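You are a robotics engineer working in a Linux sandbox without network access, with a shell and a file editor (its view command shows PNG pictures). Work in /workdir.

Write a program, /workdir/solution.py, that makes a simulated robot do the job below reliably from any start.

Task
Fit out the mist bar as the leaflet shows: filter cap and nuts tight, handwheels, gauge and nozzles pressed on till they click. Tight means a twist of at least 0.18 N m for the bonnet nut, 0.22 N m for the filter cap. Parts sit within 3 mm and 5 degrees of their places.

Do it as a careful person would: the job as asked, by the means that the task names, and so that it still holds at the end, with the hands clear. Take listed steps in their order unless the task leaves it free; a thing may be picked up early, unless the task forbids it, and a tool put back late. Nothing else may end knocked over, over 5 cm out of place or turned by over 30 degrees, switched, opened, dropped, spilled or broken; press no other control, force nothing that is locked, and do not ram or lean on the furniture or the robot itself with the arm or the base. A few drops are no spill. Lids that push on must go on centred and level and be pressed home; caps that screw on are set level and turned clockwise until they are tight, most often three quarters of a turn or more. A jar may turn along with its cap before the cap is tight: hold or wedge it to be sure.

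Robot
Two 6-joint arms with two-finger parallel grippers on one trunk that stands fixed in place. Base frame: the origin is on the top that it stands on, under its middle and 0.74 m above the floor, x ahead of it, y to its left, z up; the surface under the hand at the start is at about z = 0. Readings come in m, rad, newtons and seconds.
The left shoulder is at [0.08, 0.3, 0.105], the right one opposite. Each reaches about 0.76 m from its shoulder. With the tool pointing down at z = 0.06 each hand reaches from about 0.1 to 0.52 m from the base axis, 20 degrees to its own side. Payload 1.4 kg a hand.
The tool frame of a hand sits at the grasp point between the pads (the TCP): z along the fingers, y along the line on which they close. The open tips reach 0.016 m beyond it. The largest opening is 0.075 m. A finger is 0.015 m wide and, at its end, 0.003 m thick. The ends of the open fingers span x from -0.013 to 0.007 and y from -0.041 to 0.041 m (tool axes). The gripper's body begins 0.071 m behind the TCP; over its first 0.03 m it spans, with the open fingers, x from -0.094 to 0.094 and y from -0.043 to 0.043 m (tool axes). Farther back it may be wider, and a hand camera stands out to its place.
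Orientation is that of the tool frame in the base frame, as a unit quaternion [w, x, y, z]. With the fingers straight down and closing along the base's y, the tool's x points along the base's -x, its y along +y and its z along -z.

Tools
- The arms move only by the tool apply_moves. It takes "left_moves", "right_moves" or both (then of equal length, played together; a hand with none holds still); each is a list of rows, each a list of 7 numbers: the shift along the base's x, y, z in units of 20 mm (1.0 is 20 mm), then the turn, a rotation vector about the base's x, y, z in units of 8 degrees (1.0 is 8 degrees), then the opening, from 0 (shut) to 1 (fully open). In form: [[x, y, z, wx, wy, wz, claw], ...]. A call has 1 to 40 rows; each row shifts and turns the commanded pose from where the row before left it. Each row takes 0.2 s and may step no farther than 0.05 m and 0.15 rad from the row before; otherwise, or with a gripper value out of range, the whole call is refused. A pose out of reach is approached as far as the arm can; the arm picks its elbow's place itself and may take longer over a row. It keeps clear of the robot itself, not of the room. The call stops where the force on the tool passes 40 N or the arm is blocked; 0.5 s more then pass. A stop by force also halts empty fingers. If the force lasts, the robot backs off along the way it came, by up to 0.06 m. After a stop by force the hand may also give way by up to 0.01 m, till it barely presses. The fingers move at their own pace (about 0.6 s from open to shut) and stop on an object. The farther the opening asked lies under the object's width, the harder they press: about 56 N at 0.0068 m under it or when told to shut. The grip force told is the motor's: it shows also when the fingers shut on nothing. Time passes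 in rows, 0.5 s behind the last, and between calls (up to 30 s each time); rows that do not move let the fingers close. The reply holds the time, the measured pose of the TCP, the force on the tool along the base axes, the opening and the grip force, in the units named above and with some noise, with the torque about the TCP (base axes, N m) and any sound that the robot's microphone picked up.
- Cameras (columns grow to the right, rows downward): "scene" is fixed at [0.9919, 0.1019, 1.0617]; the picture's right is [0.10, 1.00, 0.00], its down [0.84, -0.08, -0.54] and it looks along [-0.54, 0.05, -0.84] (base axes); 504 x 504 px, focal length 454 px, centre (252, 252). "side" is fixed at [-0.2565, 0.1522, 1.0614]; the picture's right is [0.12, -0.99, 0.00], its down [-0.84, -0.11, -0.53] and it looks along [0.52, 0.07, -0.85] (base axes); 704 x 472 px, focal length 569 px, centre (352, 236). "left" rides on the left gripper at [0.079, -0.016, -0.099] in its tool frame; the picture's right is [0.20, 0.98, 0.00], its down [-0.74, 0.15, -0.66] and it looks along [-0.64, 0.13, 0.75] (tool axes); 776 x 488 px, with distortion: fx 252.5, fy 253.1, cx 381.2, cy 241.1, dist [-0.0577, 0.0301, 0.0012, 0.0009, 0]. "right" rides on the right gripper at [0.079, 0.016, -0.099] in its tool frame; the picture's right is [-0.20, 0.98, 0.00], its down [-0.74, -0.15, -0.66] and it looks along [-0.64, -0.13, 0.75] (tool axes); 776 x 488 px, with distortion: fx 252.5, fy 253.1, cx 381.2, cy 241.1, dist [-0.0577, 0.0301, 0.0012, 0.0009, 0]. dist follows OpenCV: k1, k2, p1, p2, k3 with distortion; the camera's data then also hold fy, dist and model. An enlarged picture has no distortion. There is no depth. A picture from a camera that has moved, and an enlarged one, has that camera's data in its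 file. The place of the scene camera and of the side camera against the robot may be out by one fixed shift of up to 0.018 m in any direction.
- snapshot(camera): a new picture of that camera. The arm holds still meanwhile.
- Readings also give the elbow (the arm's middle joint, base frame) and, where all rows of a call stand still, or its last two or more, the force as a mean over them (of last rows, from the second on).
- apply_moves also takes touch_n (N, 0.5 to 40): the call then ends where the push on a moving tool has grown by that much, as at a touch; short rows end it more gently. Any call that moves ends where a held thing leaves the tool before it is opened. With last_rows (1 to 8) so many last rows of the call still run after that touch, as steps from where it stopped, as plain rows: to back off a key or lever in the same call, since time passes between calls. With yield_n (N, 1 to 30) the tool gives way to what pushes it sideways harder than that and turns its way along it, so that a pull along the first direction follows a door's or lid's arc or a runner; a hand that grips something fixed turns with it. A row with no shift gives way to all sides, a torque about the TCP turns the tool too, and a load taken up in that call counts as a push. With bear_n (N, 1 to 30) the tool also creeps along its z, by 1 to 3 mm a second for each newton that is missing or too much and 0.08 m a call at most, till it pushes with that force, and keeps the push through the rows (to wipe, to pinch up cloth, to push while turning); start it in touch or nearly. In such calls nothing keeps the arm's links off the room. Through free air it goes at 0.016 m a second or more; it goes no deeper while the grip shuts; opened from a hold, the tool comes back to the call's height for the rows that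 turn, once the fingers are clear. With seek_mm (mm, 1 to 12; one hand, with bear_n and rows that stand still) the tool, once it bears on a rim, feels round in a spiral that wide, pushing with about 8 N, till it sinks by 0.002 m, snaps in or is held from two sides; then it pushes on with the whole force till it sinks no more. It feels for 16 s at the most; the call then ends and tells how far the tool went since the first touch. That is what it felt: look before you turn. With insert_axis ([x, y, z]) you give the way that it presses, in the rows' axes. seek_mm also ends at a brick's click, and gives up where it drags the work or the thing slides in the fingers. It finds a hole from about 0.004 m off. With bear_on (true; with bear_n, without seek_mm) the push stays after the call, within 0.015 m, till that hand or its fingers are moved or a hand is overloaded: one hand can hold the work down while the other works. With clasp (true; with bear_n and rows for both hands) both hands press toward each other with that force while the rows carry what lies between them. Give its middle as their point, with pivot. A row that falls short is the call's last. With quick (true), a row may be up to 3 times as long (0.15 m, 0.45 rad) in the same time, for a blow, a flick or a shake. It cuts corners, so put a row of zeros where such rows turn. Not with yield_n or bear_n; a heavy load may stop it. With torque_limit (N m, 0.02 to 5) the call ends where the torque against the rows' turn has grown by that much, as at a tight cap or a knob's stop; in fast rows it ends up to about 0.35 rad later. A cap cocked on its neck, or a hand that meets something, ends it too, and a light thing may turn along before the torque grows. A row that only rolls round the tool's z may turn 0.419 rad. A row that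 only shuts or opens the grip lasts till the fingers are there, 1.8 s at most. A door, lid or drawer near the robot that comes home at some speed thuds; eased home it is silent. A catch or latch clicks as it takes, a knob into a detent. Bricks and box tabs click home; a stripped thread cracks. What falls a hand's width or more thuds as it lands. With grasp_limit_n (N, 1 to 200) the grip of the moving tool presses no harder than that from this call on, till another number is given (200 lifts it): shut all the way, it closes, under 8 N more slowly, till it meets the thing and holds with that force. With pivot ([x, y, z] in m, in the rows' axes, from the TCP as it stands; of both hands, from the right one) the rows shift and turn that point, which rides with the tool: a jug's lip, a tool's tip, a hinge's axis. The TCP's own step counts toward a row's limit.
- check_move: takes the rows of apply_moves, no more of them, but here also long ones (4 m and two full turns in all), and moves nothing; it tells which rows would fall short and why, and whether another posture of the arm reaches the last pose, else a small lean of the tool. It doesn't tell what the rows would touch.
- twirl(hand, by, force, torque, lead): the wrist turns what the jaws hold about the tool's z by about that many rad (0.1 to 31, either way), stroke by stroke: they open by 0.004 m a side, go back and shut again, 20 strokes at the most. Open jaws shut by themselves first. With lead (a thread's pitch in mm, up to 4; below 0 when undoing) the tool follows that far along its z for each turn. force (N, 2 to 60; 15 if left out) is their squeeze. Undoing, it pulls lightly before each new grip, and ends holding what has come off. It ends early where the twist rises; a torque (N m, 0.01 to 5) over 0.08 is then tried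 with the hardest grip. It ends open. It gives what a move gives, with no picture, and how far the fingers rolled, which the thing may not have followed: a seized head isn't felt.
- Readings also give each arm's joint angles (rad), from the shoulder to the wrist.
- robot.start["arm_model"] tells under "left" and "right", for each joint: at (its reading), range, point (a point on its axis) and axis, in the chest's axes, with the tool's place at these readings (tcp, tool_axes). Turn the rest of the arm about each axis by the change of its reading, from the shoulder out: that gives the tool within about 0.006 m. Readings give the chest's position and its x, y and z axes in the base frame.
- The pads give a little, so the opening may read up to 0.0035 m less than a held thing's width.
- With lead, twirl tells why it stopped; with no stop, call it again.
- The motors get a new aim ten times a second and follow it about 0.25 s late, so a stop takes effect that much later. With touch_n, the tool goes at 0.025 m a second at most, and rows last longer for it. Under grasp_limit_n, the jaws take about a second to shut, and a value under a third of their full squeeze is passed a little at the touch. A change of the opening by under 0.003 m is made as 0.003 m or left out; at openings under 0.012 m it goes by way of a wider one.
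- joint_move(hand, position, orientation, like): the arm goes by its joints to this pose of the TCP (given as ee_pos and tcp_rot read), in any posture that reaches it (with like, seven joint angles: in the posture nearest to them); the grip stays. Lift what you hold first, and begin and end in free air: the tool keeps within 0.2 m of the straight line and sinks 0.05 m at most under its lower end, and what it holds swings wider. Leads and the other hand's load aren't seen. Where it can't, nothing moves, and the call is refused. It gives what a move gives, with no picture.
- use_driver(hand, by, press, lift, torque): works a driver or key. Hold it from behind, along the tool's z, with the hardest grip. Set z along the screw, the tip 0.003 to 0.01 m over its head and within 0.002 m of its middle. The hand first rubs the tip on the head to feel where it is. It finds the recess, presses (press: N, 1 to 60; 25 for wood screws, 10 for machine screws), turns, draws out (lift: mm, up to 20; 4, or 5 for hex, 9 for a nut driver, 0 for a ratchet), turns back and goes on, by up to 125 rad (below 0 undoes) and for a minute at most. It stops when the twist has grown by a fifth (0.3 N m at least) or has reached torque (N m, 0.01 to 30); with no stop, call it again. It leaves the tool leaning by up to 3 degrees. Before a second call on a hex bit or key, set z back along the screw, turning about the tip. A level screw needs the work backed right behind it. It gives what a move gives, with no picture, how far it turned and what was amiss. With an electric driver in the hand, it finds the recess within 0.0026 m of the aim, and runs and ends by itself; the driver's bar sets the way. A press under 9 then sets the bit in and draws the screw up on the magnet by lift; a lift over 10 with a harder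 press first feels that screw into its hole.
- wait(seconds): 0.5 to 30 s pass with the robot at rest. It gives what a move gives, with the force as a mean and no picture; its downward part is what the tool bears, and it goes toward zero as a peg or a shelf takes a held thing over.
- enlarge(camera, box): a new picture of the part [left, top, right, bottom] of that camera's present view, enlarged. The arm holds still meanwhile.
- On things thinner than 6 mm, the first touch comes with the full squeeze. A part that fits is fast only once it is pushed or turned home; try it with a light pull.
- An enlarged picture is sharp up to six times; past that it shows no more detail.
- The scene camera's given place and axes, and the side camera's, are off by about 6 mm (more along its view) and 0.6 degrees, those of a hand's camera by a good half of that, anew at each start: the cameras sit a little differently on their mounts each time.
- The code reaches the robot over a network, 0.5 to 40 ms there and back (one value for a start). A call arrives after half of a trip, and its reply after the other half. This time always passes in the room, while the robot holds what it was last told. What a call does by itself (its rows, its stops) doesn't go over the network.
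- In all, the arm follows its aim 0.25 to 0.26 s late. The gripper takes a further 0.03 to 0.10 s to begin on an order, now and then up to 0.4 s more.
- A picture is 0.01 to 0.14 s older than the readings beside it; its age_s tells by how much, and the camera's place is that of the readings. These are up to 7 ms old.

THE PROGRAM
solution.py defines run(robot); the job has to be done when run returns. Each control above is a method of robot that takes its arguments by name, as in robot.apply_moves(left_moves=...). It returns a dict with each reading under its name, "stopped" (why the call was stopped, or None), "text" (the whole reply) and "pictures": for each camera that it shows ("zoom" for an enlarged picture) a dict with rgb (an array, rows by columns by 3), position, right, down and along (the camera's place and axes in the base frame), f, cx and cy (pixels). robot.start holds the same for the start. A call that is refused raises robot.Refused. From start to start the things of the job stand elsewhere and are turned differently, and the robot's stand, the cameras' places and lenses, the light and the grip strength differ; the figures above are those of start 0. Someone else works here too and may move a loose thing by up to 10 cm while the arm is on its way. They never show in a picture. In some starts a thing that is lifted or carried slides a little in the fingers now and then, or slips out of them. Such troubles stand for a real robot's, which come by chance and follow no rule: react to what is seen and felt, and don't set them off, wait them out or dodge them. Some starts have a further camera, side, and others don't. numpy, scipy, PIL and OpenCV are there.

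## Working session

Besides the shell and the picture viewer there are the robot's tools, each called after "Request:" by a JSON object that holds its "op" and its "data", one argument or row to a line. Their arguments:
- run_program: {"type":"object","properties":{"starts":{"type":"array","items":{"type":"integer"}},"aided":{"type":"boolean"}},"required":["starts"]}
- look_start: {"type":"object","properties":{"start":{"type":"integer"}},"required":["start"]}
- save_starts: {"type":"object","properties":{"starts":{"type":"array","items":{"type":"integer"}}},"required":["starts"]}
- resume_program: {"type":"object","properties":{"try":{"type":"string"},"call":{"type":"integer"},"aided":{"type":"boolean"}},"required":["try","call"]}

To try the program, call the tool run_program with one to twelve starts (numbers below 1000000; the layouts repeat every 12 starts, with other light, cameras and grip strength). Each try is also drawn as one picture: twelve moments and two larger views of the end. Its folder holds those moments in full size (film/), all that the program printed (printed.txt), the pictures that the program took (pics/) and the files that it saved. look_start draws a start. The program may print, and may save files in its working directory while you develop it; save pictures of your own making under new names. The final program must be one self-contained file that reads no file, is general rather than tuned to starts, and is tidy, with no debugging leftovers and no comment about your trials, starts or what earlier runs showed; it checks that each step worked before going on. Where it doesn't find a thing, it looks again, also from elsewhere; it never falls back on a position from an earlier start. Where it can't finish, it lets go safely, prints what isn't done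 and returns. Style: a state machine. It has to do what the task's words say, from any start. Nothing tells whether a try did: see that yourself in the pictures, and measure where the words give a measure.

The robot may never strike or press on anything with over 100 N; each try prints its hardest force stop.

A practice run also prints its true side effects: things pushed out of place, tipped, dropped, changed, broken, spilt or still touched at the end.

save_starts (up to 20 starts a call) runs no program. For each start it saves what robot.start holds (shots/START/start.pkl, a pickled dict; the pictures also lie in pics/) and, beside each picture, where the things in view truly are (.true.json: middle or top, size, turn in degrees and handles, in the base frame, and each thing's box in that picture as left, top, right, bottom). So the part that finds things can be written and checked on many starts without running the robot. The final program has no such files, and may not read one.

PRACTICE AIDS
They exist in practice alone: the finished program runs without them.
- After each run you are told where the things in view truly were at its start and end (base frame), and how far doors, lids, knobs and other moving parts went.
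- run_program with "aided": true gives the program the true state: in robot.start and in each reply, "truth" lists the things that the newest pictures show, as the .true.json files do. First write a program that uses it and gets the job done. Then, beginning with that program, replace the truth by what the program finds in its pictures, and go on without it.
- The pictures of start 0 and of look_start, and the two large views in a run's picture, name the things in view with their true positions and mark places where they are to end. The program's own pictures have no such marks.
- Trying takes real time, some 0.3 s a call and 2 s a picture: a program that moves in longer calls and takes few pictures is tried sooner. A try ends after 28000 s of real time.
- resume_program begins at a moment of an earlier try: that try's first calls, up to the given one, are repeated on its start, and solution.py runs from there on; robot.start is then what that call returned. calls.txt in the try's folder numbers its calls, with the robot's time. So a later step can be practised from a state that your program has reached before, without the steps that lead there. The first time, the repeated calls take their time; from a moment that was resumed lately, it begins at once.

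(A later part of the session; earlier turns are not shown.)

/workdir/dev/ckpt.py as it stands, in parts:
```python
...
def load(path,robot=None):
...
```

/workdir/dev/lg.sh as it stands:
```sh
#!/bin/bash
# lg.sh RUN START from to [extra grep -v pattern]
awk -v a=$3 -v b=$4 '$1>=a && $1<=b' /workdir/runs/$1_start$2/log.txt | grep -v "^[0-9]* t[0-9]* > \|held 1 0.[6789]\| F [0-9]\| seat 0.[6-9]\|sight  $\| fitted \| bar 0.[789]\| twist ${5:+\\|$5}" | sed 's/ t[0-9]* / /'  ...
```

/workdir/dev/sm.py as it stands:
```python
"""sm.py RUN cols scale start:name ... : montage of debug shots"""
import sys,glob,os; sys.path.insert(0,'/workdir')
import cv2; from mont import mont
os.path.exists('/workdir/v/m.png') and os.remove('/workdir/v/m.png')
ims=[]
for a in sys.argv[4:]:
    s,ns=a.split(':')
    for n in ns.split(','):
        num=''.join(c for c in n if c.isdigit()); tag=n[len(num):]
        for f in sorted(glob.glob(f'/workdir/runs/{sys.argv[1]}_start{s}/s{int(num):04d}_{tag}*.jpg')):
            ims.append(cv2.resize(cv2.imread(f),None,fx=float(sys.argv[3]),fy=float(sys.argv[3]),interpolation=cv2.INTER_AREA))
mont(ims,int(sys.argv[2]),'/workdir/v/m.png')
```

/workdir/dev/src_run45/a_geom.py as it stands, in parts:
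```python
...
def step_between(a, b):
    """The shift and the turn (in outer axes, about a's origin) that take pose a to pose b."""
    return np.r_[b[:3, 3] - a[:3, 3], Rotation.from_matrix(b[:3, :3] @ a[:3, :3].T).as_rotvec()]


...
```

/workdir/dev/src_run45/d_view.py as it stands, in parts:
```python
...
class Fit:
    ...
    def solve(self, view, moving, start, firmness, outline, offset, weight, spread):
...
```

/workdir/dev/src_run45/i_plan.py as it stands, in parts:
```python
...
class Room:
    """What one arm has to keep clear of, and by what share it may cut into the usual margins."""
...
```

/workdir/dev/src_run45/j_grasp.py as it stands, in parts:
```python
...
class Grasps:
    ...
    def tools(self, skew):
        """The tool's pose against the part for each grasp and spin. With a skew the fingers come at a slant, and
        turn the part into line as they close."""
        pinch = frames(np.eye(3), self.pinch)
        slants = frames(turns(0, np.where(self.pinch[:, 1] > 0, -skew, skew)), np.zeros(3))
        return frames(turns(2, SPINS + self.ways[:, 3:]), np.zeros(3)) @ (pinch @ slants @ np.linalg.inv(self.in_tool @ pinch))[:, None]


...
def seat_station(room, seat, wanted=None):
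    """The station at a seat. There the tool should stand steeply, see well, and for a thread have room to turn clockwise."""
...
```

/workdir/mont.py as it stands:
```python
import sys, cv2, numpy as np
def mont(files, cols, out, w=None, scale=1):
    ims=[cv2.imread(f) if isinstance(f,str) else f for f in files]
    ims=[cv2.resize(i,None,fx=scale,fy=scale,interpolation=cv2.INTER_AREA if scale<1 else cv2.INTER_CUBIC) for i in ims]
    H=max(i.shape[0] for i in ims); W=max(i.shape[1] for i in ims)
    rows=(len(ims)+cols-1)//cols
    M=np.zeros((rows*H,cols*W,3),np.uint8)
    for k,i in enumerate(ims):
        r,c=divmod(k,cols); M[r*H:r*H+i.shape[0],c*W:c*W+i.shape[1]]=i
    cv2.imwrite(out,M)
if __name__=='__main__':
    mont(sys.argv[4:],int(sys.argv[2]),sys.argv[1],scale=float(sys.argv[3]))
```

```bash
cd /workdir/dev && cat pv.py | head -40; cat t97.py | head -30; ls ../runs/045_start36/s01[3-9]* ../runs/045_start36/s02[0-3]* | xargs -n1 basename | tr '\n' ' '; dev=1; ./lg.sh 045 36 120 137 "again" | cut -c1-150
```

```text
"""Views of a run from its pics/ folder and checkpoints: at(run, n) -> job, view (the picture taken at call n)"""
from t23 import *
import json,re,glob
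from mont import mont
def job_at(run,n,after=True):
    fs=sorted(glob.glob(f'/workdir/runs/{run}/c*.pkl')); ns=[int(re.search(r'c(\d+)_',f).group(1)) for f in fs]
    k=min(m for m in ns if m>=n) if after else max(m for m in ns if m<=n)
    return ckpt.load([f for f,m in zip(fs,ns) if m==k][0],Fake)[0]
def pic_near(run,pose):
    best=None
    for f in sorted(glob.glob(f'/workdir/runs/{run}/pics/*_zoom.json')):
        j=json.load(open(f)); d=norm(np.array(j['position'])-pose[:3,3])+.1*norm(np.array(j['along'])-pose[:3,2])
        if best is None or d<best[0]-1e-9: best=(d,f,j)
    return best
def pics_of(run): return sorted(glob.glob(f'/workdir/runs/{run}/pics/*_zoom.png'))
def at(run,n):
    """the checkpoint must be at the same posture as the picture"""
    job=job_at(run,n); arm=job.move.arm; sc=job.scene
    shot_=cv2.resize(cv2.imread(sorted(glob.glob(f'/workdir/runs/{run}/s{n:04d}_*.jpg'))[0]),(97,61),interpolation=cv2.INTER_AREA).astype(float)
    raw=tool_pose(arm.side,arm.read)@arm.mount; c=[]
    for f in pics_of(run):
        j=json.load(open(f[:-3]+'json'))
        if norm(np.array(j['position'])-raw[:3,3])<.04: c.append((np.abs(cv2.resize(cv2.imread(f),(97,61),interpolation=cv2.INTER_AREA)-shot_).mean(),f,j))
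    _,f,j=min(c,key=lambda x:x[0]); j['rgb']=cv2.imread(f)[:,:,::-1]
    v=View(j,arm.camera((arm.read,arm.lag))@(inverse(raw)@picture_pose(j) if norm(np.array(j['position'])-raw[:3,3])>.001 else np.eye(4))); v.arm,v.reading,v.gap,v.zoom=arm,(arm.read,arm.lag),arm.gap,j['f']/253; v.other_joints=sc.other(arm).joints; v.note=str(n)
    return job,v
def draw(v,bodies,others=(),gamma=1.,scale=1,all_=False):
    im=(255*(v.picture['rgb'][:,:,::-1]/255.)**gamma).astype(np.uint8); im=cv2.resize(im,None,fx=scale,fy=scale,interpolation=cv2.INTER_CUBIC)
    for b in bodies:
        px=v.project(contours_of(b,v.pose[:3,3])[0])[0] if all_ else Outline(v,b,list(others),7.0).pixels
        for p in px: cv2.circle(im,tuple(int(x) for x in ((p+.5)*scale-.5)*8),7,(255,0,255),-1,cv2.LINE_AA,3)
    cv2.putText(im,v.note,(4,16),0,.6,(0,0,255),2); return im
"""why bring baulks: RUN start:call ..."""
from pv import *
for a in sys.argv[2:]:
    s,n=a.split(':'); job=ckpt.load(f'/workdir/runs/{sys.argv[1]}_start{s}/c{int(n):04d}_baulk.pkl',Fake)[0]; sc,move=job.scene,job.move; arm=move.arm
    job.slip=np.eye(4); lift=(move.put.pose-job.goal())[2,3]+move.put.rise-3*MM; tool=job.tool_for(lift,move.put.tool(move.grasp)); q,ins=arm.solve(tool); room=Room(sc,arm); balls=room.tool_balls()
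    ends=np.array([arm.joints,q]); print(a,move.thing.kind.name,'inside %.2f'%ins,'clear',(np.array(room.clear(ends,balls)).T*1e3).round().tolist(),'robot',(room.from_robot(ends,balls)*1e3).round(),ends.round(2).tolist(),'route',room.route(arm.joints,q) is not None)
s0134_tip.jpg s0137_held.jpg s0146_pick.jpg s0159_tip.jpg s0162_held.jpg s0165_held.jpg s0165_seat.jpg s0167_held.jpg s0167_seat.jpg s0171_held.jpg s0171_seat.jpg s0174_held.jpg s0174_seat.jpg s0176_held.jpg s0176_seat.jpg s0178_held.jpg s0178_seat.jpg s0192_held.jpg s0192_seat.jpg s0196_fitted.jpg s0196_seat.jpg s0199_fitted.jpg s0199_seat.jpg s0213_fitted.jpg s0213_seat.jpg s0222_pick.jpg s0226_pick.jpg s0236_tip.jpg 120 seen [1.5 2.6 0.1] slip [0. 0. -3.7] arm off [0.6 -1.8 6.8 -5. -19.1 -1.2]
132    dip 8.58 left 1.21 gave 2.73 calls 9 lead 1.23
133 ring tip [1.6 -4.1 -1.1] moved [0.3 -0.4 0.6]
135 gap 4.3 width 4.6 force 22.3 [-0.2 -0. -0.7 -0.1 0.9 0. ]
137 held 2 0.49 15 [0.5 -0.3 -0.6 39.3 11.1 -27.2] True
137 rethink: cost inf 11.9
137 SET ASIDE
137 LEAVE
```

```bash
cd /workdir/dev && cat > t111.py <<'E'
from pv import *
job=ckpt.load('/workdir/runs/045_start36/c0137_rethink.pkl',Fake)[0]; sc,move=job.scene,job.move; arm=move.arm; th=move.thing
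print(step_between(th.planned,th.in_tool)*1e3, th.in_tool.round(3))
for tag,it in (('held',th.in_tool),('planned',th.planned)):
    th.in_tool=it; st=seat_station(Room(sc,arm),move.seat); print(tag,st.costs.round(1)[0], st.grasps.tilt/DEG)
    q,ins=arm.solve(st.tools[0]); print(ins.round(2))
print(move.put.costs[move.grasp].round(1))
E
python t111.py; python sm.py 045 3 0.6 36:134,137,196,213,226,236
```

```text
[  1.8959  -0.2844  -4.9418  39.5427  31.1516 -26.7632] [[-0.563  0.027 -0.826  0.01 ]
 [-0.017  0.999  0.045 -0.026]
 [ 0.827  0.039 -0.561  0.009]
 [ 0.     0.     0.     1.   ]]
held [inf inf inf inf inf inf inf inf inf inf inf inf inf inf inf inf inf inf inf inf inf inf inf inf inf inf inf inf inf inf inf inf inf inf inf inf] [55.8457]
[ 1.1   1.11  1.09  0.92  0.77  0.65  0.55  0.14 -0.47 -0.91 -1.28 -1.58 -1.84 -2.05 -2.22 -2.36 -2.46 -2.59 -2.55 -2.54 -2.49 -2.4  -2.27 -2.09 -1.85 -1.56 -1.2  -0.76
 -0.27  0.35  0.6   0.71  0.84  0.99  1.16  1.13]
planned [3.9 3.9 3.9 3.9 3.9 3.9 3.9 4.  inf inf inf inf inf inf inf inf inf inf inf inf inf inf inf inf inf inf inf inf inf inf 3.9 3.9 3.9 3.9 3.9 3.9] [54.]
[ 1.12  1.11  1.14  0.98  0.83  0.7   0.61  0.24 -0.22 -0.78 -1.16 -1.47 -1.74 -1.97 -2.15 -2.3  -2.46 -2.62 -2.54 -2.54 -2.51 -2.43 -2.31 -2.14 -1.92 -1.65 -1.31 -0.9
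 -0.44  0.16  0.57  0.69  0.81  0.95  1.11  1.16]
[3.9 3.9 3.9 3.9 3.9 3.9 3.9 4.  inf inf inf inf inf inf inf inf inf inf inf inf inf inf inf inf inf inf inf inf inf inf 3.9 3.9 3.9 3.9 3.9 3.9]
```

View /workdir/v/m.png

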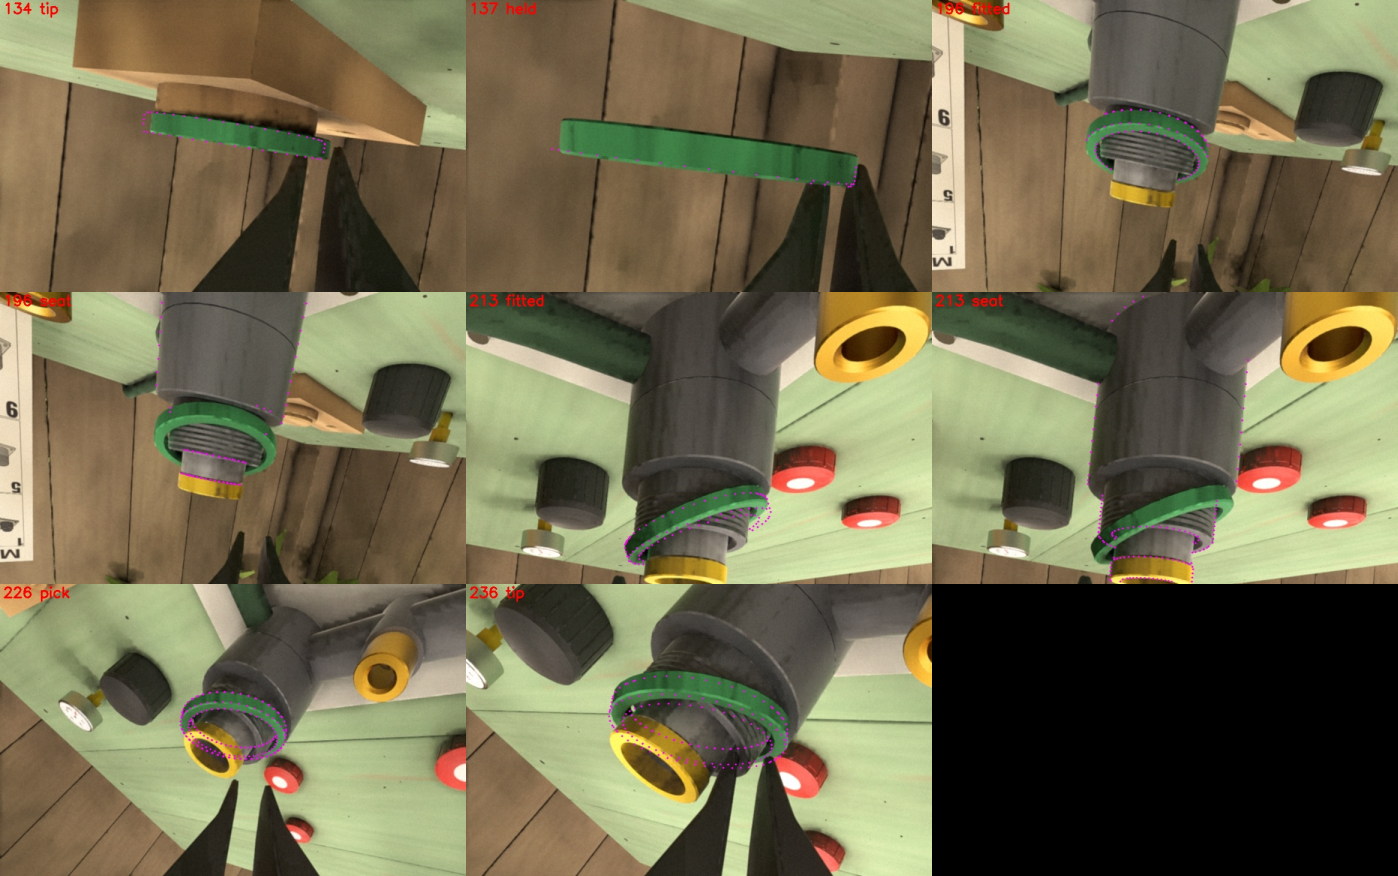

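```bash
cd /workdir && sed -n '/^class Outline/,/^class Backdrop/p' src/d_view.py | head -150; sed -n '/^class Lathe/,/^class Hull/p' src/b_solids.py
```

```text
class Outline:
    """The edges that a body should show in a view: where they are and how the colour changes across them."""

    def __init__(self, view, body, others, spacing=5.0):
        points, tangents = contours_of(body, view.pose[:3, 3])
        pixels, depth = view.project(points)
        along = view.project(points + tangents * 0.1)[0] - pixels
        length = np.maximum(np.linalg.norm(along, axis=1), 1e-9)
        stride = np.clip(np.round(spacing / (10 * length)), 1, 6).astype(int)
        index = np.flatnonzero(view.shows(pixels) & (depth > 0.02) & (np.arange(len(points)) % stride == 0))
        across = along[index, ::-1] * [1, -1] / length[index, None]
        run, paint, owner = view.cast(np.r_[pixels[index] - 0.7 * across, pixels[index] + 0.7 * across], [body] + others)
        run, paint, owner = run.reshape(2, -1), paint.reshape(2, -1), owner.reshape(2, -1)
        far = np.linalg.norm(points[index] - view.pose[:3, 3], axis=1)
        slack = 1.5 * MM + 3 * far / view.f
        seen = (owner == 0).any(0) & ((run > far - slack - 4 * MM * (owner == 0)) | (owner < 0)).all(0)
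        change = PALETTE[paint[1]] - PALETTE[paint[0]]
        keep = seen & (np.linalg.norm(change, axis=1) > 35) & (paint != PAINT["unknown"]).all(0)
        self.index, self.across, self.change, self.paint = index[keep], across[keep], change[keep], paint[:, keep]
        self.points, self.pixels = points[self.index], pixels[self.index]
        self.weight = np.minimum(10 * length[self.index] * stride[self.index] / spacing, 1.0)

    def response(self, before, after):
        """How well a step between two colours agrees with the change expected at each point (0 to 1)."""
        shape = (len(self.change),) + (1,) * (before.ndim - 2) + (3,)
        expected = self.change.reshape(shape)
        size = np.linalg.norm(expected, axis=-1)
        step = after - before
        agree = np.maximum((step * expected).sum(-1) / size, 0)
        return agree ** 3 / np.maximum((step * step).sum(-1), 1) / size

    def best_shift(self, view, reach):
        """The shift in the picture, within a reach in pixels, at which the outline as a whole fits best."""
        step = max(1.0, reach / 12)
        image = cv2.GaussianBlur(view.rgb, (0, 0), 0.7 * step)
        span = np.arange(-12, 13) * step
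        shifts = np.stack(np.meshgrid(span, span), -1).reshape(-1, 2)
        shifts = shifts[np.linalg.norm(shifts, axis=1) <= reach]
        at, across = self.pixels[:, None] + shifts, self.across[:, None] * (1 + step)
        fit = np.minimum(self.response(view.read(at - across, image), view.read(at + across, image)), 0.6)
        return shifts[np.argmax(self.weight @ fit * (1 - 0.15 * (shifts ** 2).sum(1) / reach ** 2))]

    def search(self, view, reach):
        """How far across the outline the picture's edge lies at each point, and how clear it is."""
        span = np.arange(-math.ceil(reach) - 2, math.ceil(reach) + 3)
        at = self.pixels[:, None] + self.across[:, None] * span[:, None]
        side = self.across[:, None, ::-1] * [1, -1]
        line = (view.read(at) + view.read(at + side) + view.read(at - side)) / 3
        fit = self.response(line[:, :-2], line[:, 2:])
        inner = fit[:, 1:-1]
        peaks = np.where((inner >= fit[:, :-2]) & (inner > fit[:, 2:]), np.minimum(inner, 0.5), 0)
        best = np.argmax(peaks * np.exp(-0.5 * (span[2:-2] / reach) ** 2), axis=1)
        rows = np.arange(len(best))
        a, b, c = fit[rows, best], fit[rows, best + 1], fit[rows, best + 2]
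        offset = span[2:-2][best] + np.clip(0.5 * (a - c) / np.minimum(a - 2 * b + c, -1e-6), -0.5, 0.5)
        return offset, np.clip((peaks[rows, best] - 0.06) / 0.14, 0, 1)


def contours_of(body, eye):
    points, tangents = [], []
    for solid in body.solids:
        pose = body.pose @ solid.pose
        p, t = solid.contours((eye - pose[:3, 3]) @ pose[:3, :3])
        points.append(carry(pose, p))
        tangents.append(t @ pose[:3, :3].T)
    return np.concatenate(points), np.concatenate(tangents)


class Fit:
    """Moves a body till its outline lies on the picture's edges. `doubt` is the covariance of its
    pose beforehand (shift, then turn about its origin). Gives the pose, the share of the outline
    that was found (`match`) and what the picture alone tells about the pose (`knowledge`, an
    information matrix, and `evidence`, its product with the step from the pose beforehand)."""

    def __init__(self, view, body, others, doubt, reach, guess=None):
        self.pose, self.match, self.points, self.knowledge = body.pose, 0.0, 0, np.zeros((6, 6))
        self.evidence = np.zeros(6)
        moving, firmness = Body(body.solids, body.pose if guess is None else guess), np.linalg.inv(doubt)
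        outline = Outline(view, moving, others)
        if len(outline.index) < 8:
            return
        scale = view.f / np.median(view.project(outline.points)[1])
        pixels = max(reach * scale, 2.0)
        if pixels > 5:
            offset = outline.across @ outline.best_shift(view, pixels)
            self.solve(view, moving, body.pose, firmness, outline, offset, outline.weight, 2.0)
            pixels = max(pixels / 2.5, 4.0)
        for size in (pixels, pixels * 0.7, max(pixels * 0.4, 2.5), 2.5, 2.0):
            outline = Outline(view, moving, others)
            if len(outline.index) < 8:
                return
            offset, clear = outline.search(view, size)
            left = self.solve(view, moving, body.pose, firmness, outline, offset, clear * outline.weight, max(size / 3, 0.7))
        good = clear * (np.abs(left) < max(1.2, 0.5 * MM * scale))
        self.pose, self.points = moving.pose, float(outline.weight @ good)
        self.match = self.points / outline.weight.sum()
        self.outline, self.left, self.clear = outline, left, clear

    def solve(self, view, moving, start, firmness, outline, offset, weight, spread):
        pixels, depth = view.project(outline.points)
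        pull = np.c_[outline.across, -((pixels - view.centre) * outline.across).sum(1) / view.f]
        pull = pull * (view.f / depth)[:, None] @ view.pose[:3, :3].T
        slope = np.c_[pull, np.cross(outline.points - moving.pose[:3, 3], pull)]
        done, step = step_between(start, moving.pose), np.zeros(6)
        trust = weight / max(1.0, math.sqrt(weight.sum() / 20)) / max(spread, 0.15 * MM * view.f / np.median(depth)) ** 2
        for _ in range(5):
            robust = trust / (1 + ((offset - slope @ step) / spread) ** 2) ** 1.5
            self.knowledge = slope.T @ (slope * robust[:, None])
            step = np.linalg.solve(self.knowledge + firmness, slope.T @ (robust * offset) - firmness @ done)
        self.evidence = (self.knowledge + firmness) @ (done + step)
        moving.pose = stepped(moving.pose, step)
        return offset - slope @ step


def doubt_of(shift, turn):
    return np.diag(np.r_[np.broadcast_to(shift, 3), np.broadcast_to(turn, 3)] ** 2)


def doubt_about(axes, body, shift, turn):
    """The doubt of a body's pose that may shift along the axes of some frame and turn about them."""
    rot = axes[:3, :3]
    spread = np.block([[rot, np.cross(rot.T, body[:3, 3] - axes[:3, 3]).T], [np.zeros((3, 3)), rot]])
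    return spread @ doubt_of(shift, turn) @ spread.T
class Lathe:
    """A turned shape. Its outline (radius and height in mm, paint of the face that begins there)
    runs outward along the bottom, up the side and inward along the top."""

    def __init__(self, outline, pose=None):
        self.pose = np.eye(4) if pose is None else pose
        self.rz = np.array([p[:2] for p in outline], float) * MM
        paints = itertools.accumulate((p[2:] for p in outline[:-1]), lambda last, new: new or last)
        self.paint = np.array([PAINT[p[0]] for p in paints])
        low, high = self.rz[:, 1].min(), self.rz[:, 1].max()
        self.middle = np.array([0, 0, (low + high) / 2])
        self.reach = float(np.hypot(self.rz[:, 0], self.rz[:, 1] - self.middle[2]).max())
        self.drums = []
        for (r0, z0), (r1, z1) in zip(self.rz, self.rz[1:]):
            if z1 > z0 and z1 > (self.drums[-1][2] if self.drums else low):
                if self.drums and abs(max(r0, r1) - self.drums[-1][0]) < 1.6 * MM:
                    self.drums[-1] = (max(r0, r1, self.drums[-1][0]), self.drums[-1][1], z1)
                else:
                    self.drums.append((max(r0, r1), z0, z1))

    def moved(self, pose):
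        twin = copy.copy(self)
        twin.pose = pose
        return twin

    def hit(self, eye, rays):
        """How far each ray from the eye runs to the surface, and the paint there."""
        (r0, z0), (dr, dz) = self.rz[:-1].T, np.diff(self.rz, axis=0).T
        flat = np.abs(dz) < 1e-9
        slope = dr / np.where(flat, 1, dz)
        rise = np.where(np.abs(rays[:, 2:]) < 1e-9, 1e-9, rays[:, 2:])
        spread, lean, out = (rays[:, :2] ** 2).sum(1)[:, None], (rays[:, :2] @ eye[:2])[:, None], eye[:2] @ eye[:2]
        r_eye = r0 + slope * (eye[2] - z0)
        a, b = spread - (slope * rise) ** 2, lean - r_eye * slope * rise
        root = b * b - a * (out - r_eye ** 2)
        run = (-b - np.sign(dz) * np.sqrt(np.maximum(root, 0))) / np.where(np.abs(a) < 1e-12, 1e-12, a)
        run = np.where(flat, (z0 - eye[2]) / rise, run)
        radius = np.sqrt(np.maximum(out + 2 * lean * run + spread * run * run, 0))
        along = np.where(flat, (radius - r0) / np.where(flat, dr, 1), (eye[2] + run * rise - z0) / np.where(flat, 1, dz))
        run = np.where((flat | (root > 0)) & (along >= 0) & (along <= 1) & (run > 0), run, np.inf)
        return run.min(1), self.paint[run.argmin(1)]

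    def contours(self, eye):
        """Points and tangents along every rim and every side of the outline seen from the eye."""
        rims = self.rz[self.rz[:, 0] > 0]
        turn = (np.arange(48) + 0.5) * (2 * math.pi / 48)
        c, s = np.cos(turn), np.sin(turn)
        points = np.stack(np.broadcast_arrays(rims[:, :1] * c, rims[:, :1] * s, rims[:, 1:]), -1).reshape(-1, 3)
        tangents = np.stack(np.broadcast_arrays(-rims[:, :1] * s, rims[:, :1] * c, 0), -1).reshape(-1, 3) * (2 * math.pi / 48)
        start, span = self.rz[:-1], np.diff(self.rz, axis=0)
        start, span = start[span[:, 1] > 1.2 * MM], span[span[:, 1] > 1.2 * MM]
        cosine = (start[:, 0] + span[:, 0] / span[:, 1] * (eye[2] - start[:, 1])) / max(norm(eye[:2]), 1e-9)
        turn = math.atan2(eye[1], eye[0]) + np.arccos(np.clip(cosine, -1, 1))[:, None] * [1, -1]
        way = np.stack([np.cos(turn), np.sin(turn), np.ones_like(turn)], -1)
        start, span = way * start[:, None, [0, 0, 1]], way * span[:, None, [0, 0, 1]]
        part = (np.arange(12) + 0.5)[:, None] / 12
        points = np.r_[points, (start[:, :, None] + span[:, :, None] * part).reshape(-1, 3)]
        return points, np.r_[tangents, np.repeat(span.reshape(-1, 3), 12, 0) / 12]

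    def skin(self, spacing):
        """Patches of the outer faces: place, normal times area, and paint."""
        for start, span, paint in zip(self.rz, np.diff(self.rz, axis=0), self.paint):
            bands = math.ceil(norm(span) / spacing) if span[1] >= 0 and norm(span) > 1.2 * MM else 0
            for band in range(bands):
                r, z = start + span * (band + 0.5) / bands
                count = max(6, round(2 * math.pi * r / spacing))
                for turn in (np.arange(count) + band / 2) * 2 * math.pi / count:
                    way = np.array([math.cos(turn), math.sin(turn), 1])
                    yield *way * [r, r, z], *way * [span[1], span[1], -span[0]] * (2 * math.pi * r / count / bands), paint


class Hull:
```

```bash
cd /workdir; ls; wc -l src/*.py; ls runs | tail -15
```

```text
build.py
dev
mont.py
pics
runs
shots
solution.py
src
start0
v
    89 src/a_geom.py
   162 src/b_solids.py
   113 src/c_models.py
   271 src/d_view.py
    85 src/e_kin.py
    98 src/f_room.py
   331 src/g_arm.py
   403 src/h_find.py
   106 src/i_plan.py
   357 src/j_grasp.py
   117 src/k_survey.py
   633 src/l_job.py
  2765 total
041_start35
042_start29
043_start29
044_start29
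045_start36
045_start37
045_start38
045_start39
045_start40
045_start41
045_start42
045_start43
045_start44
045_start45
045_start47
```

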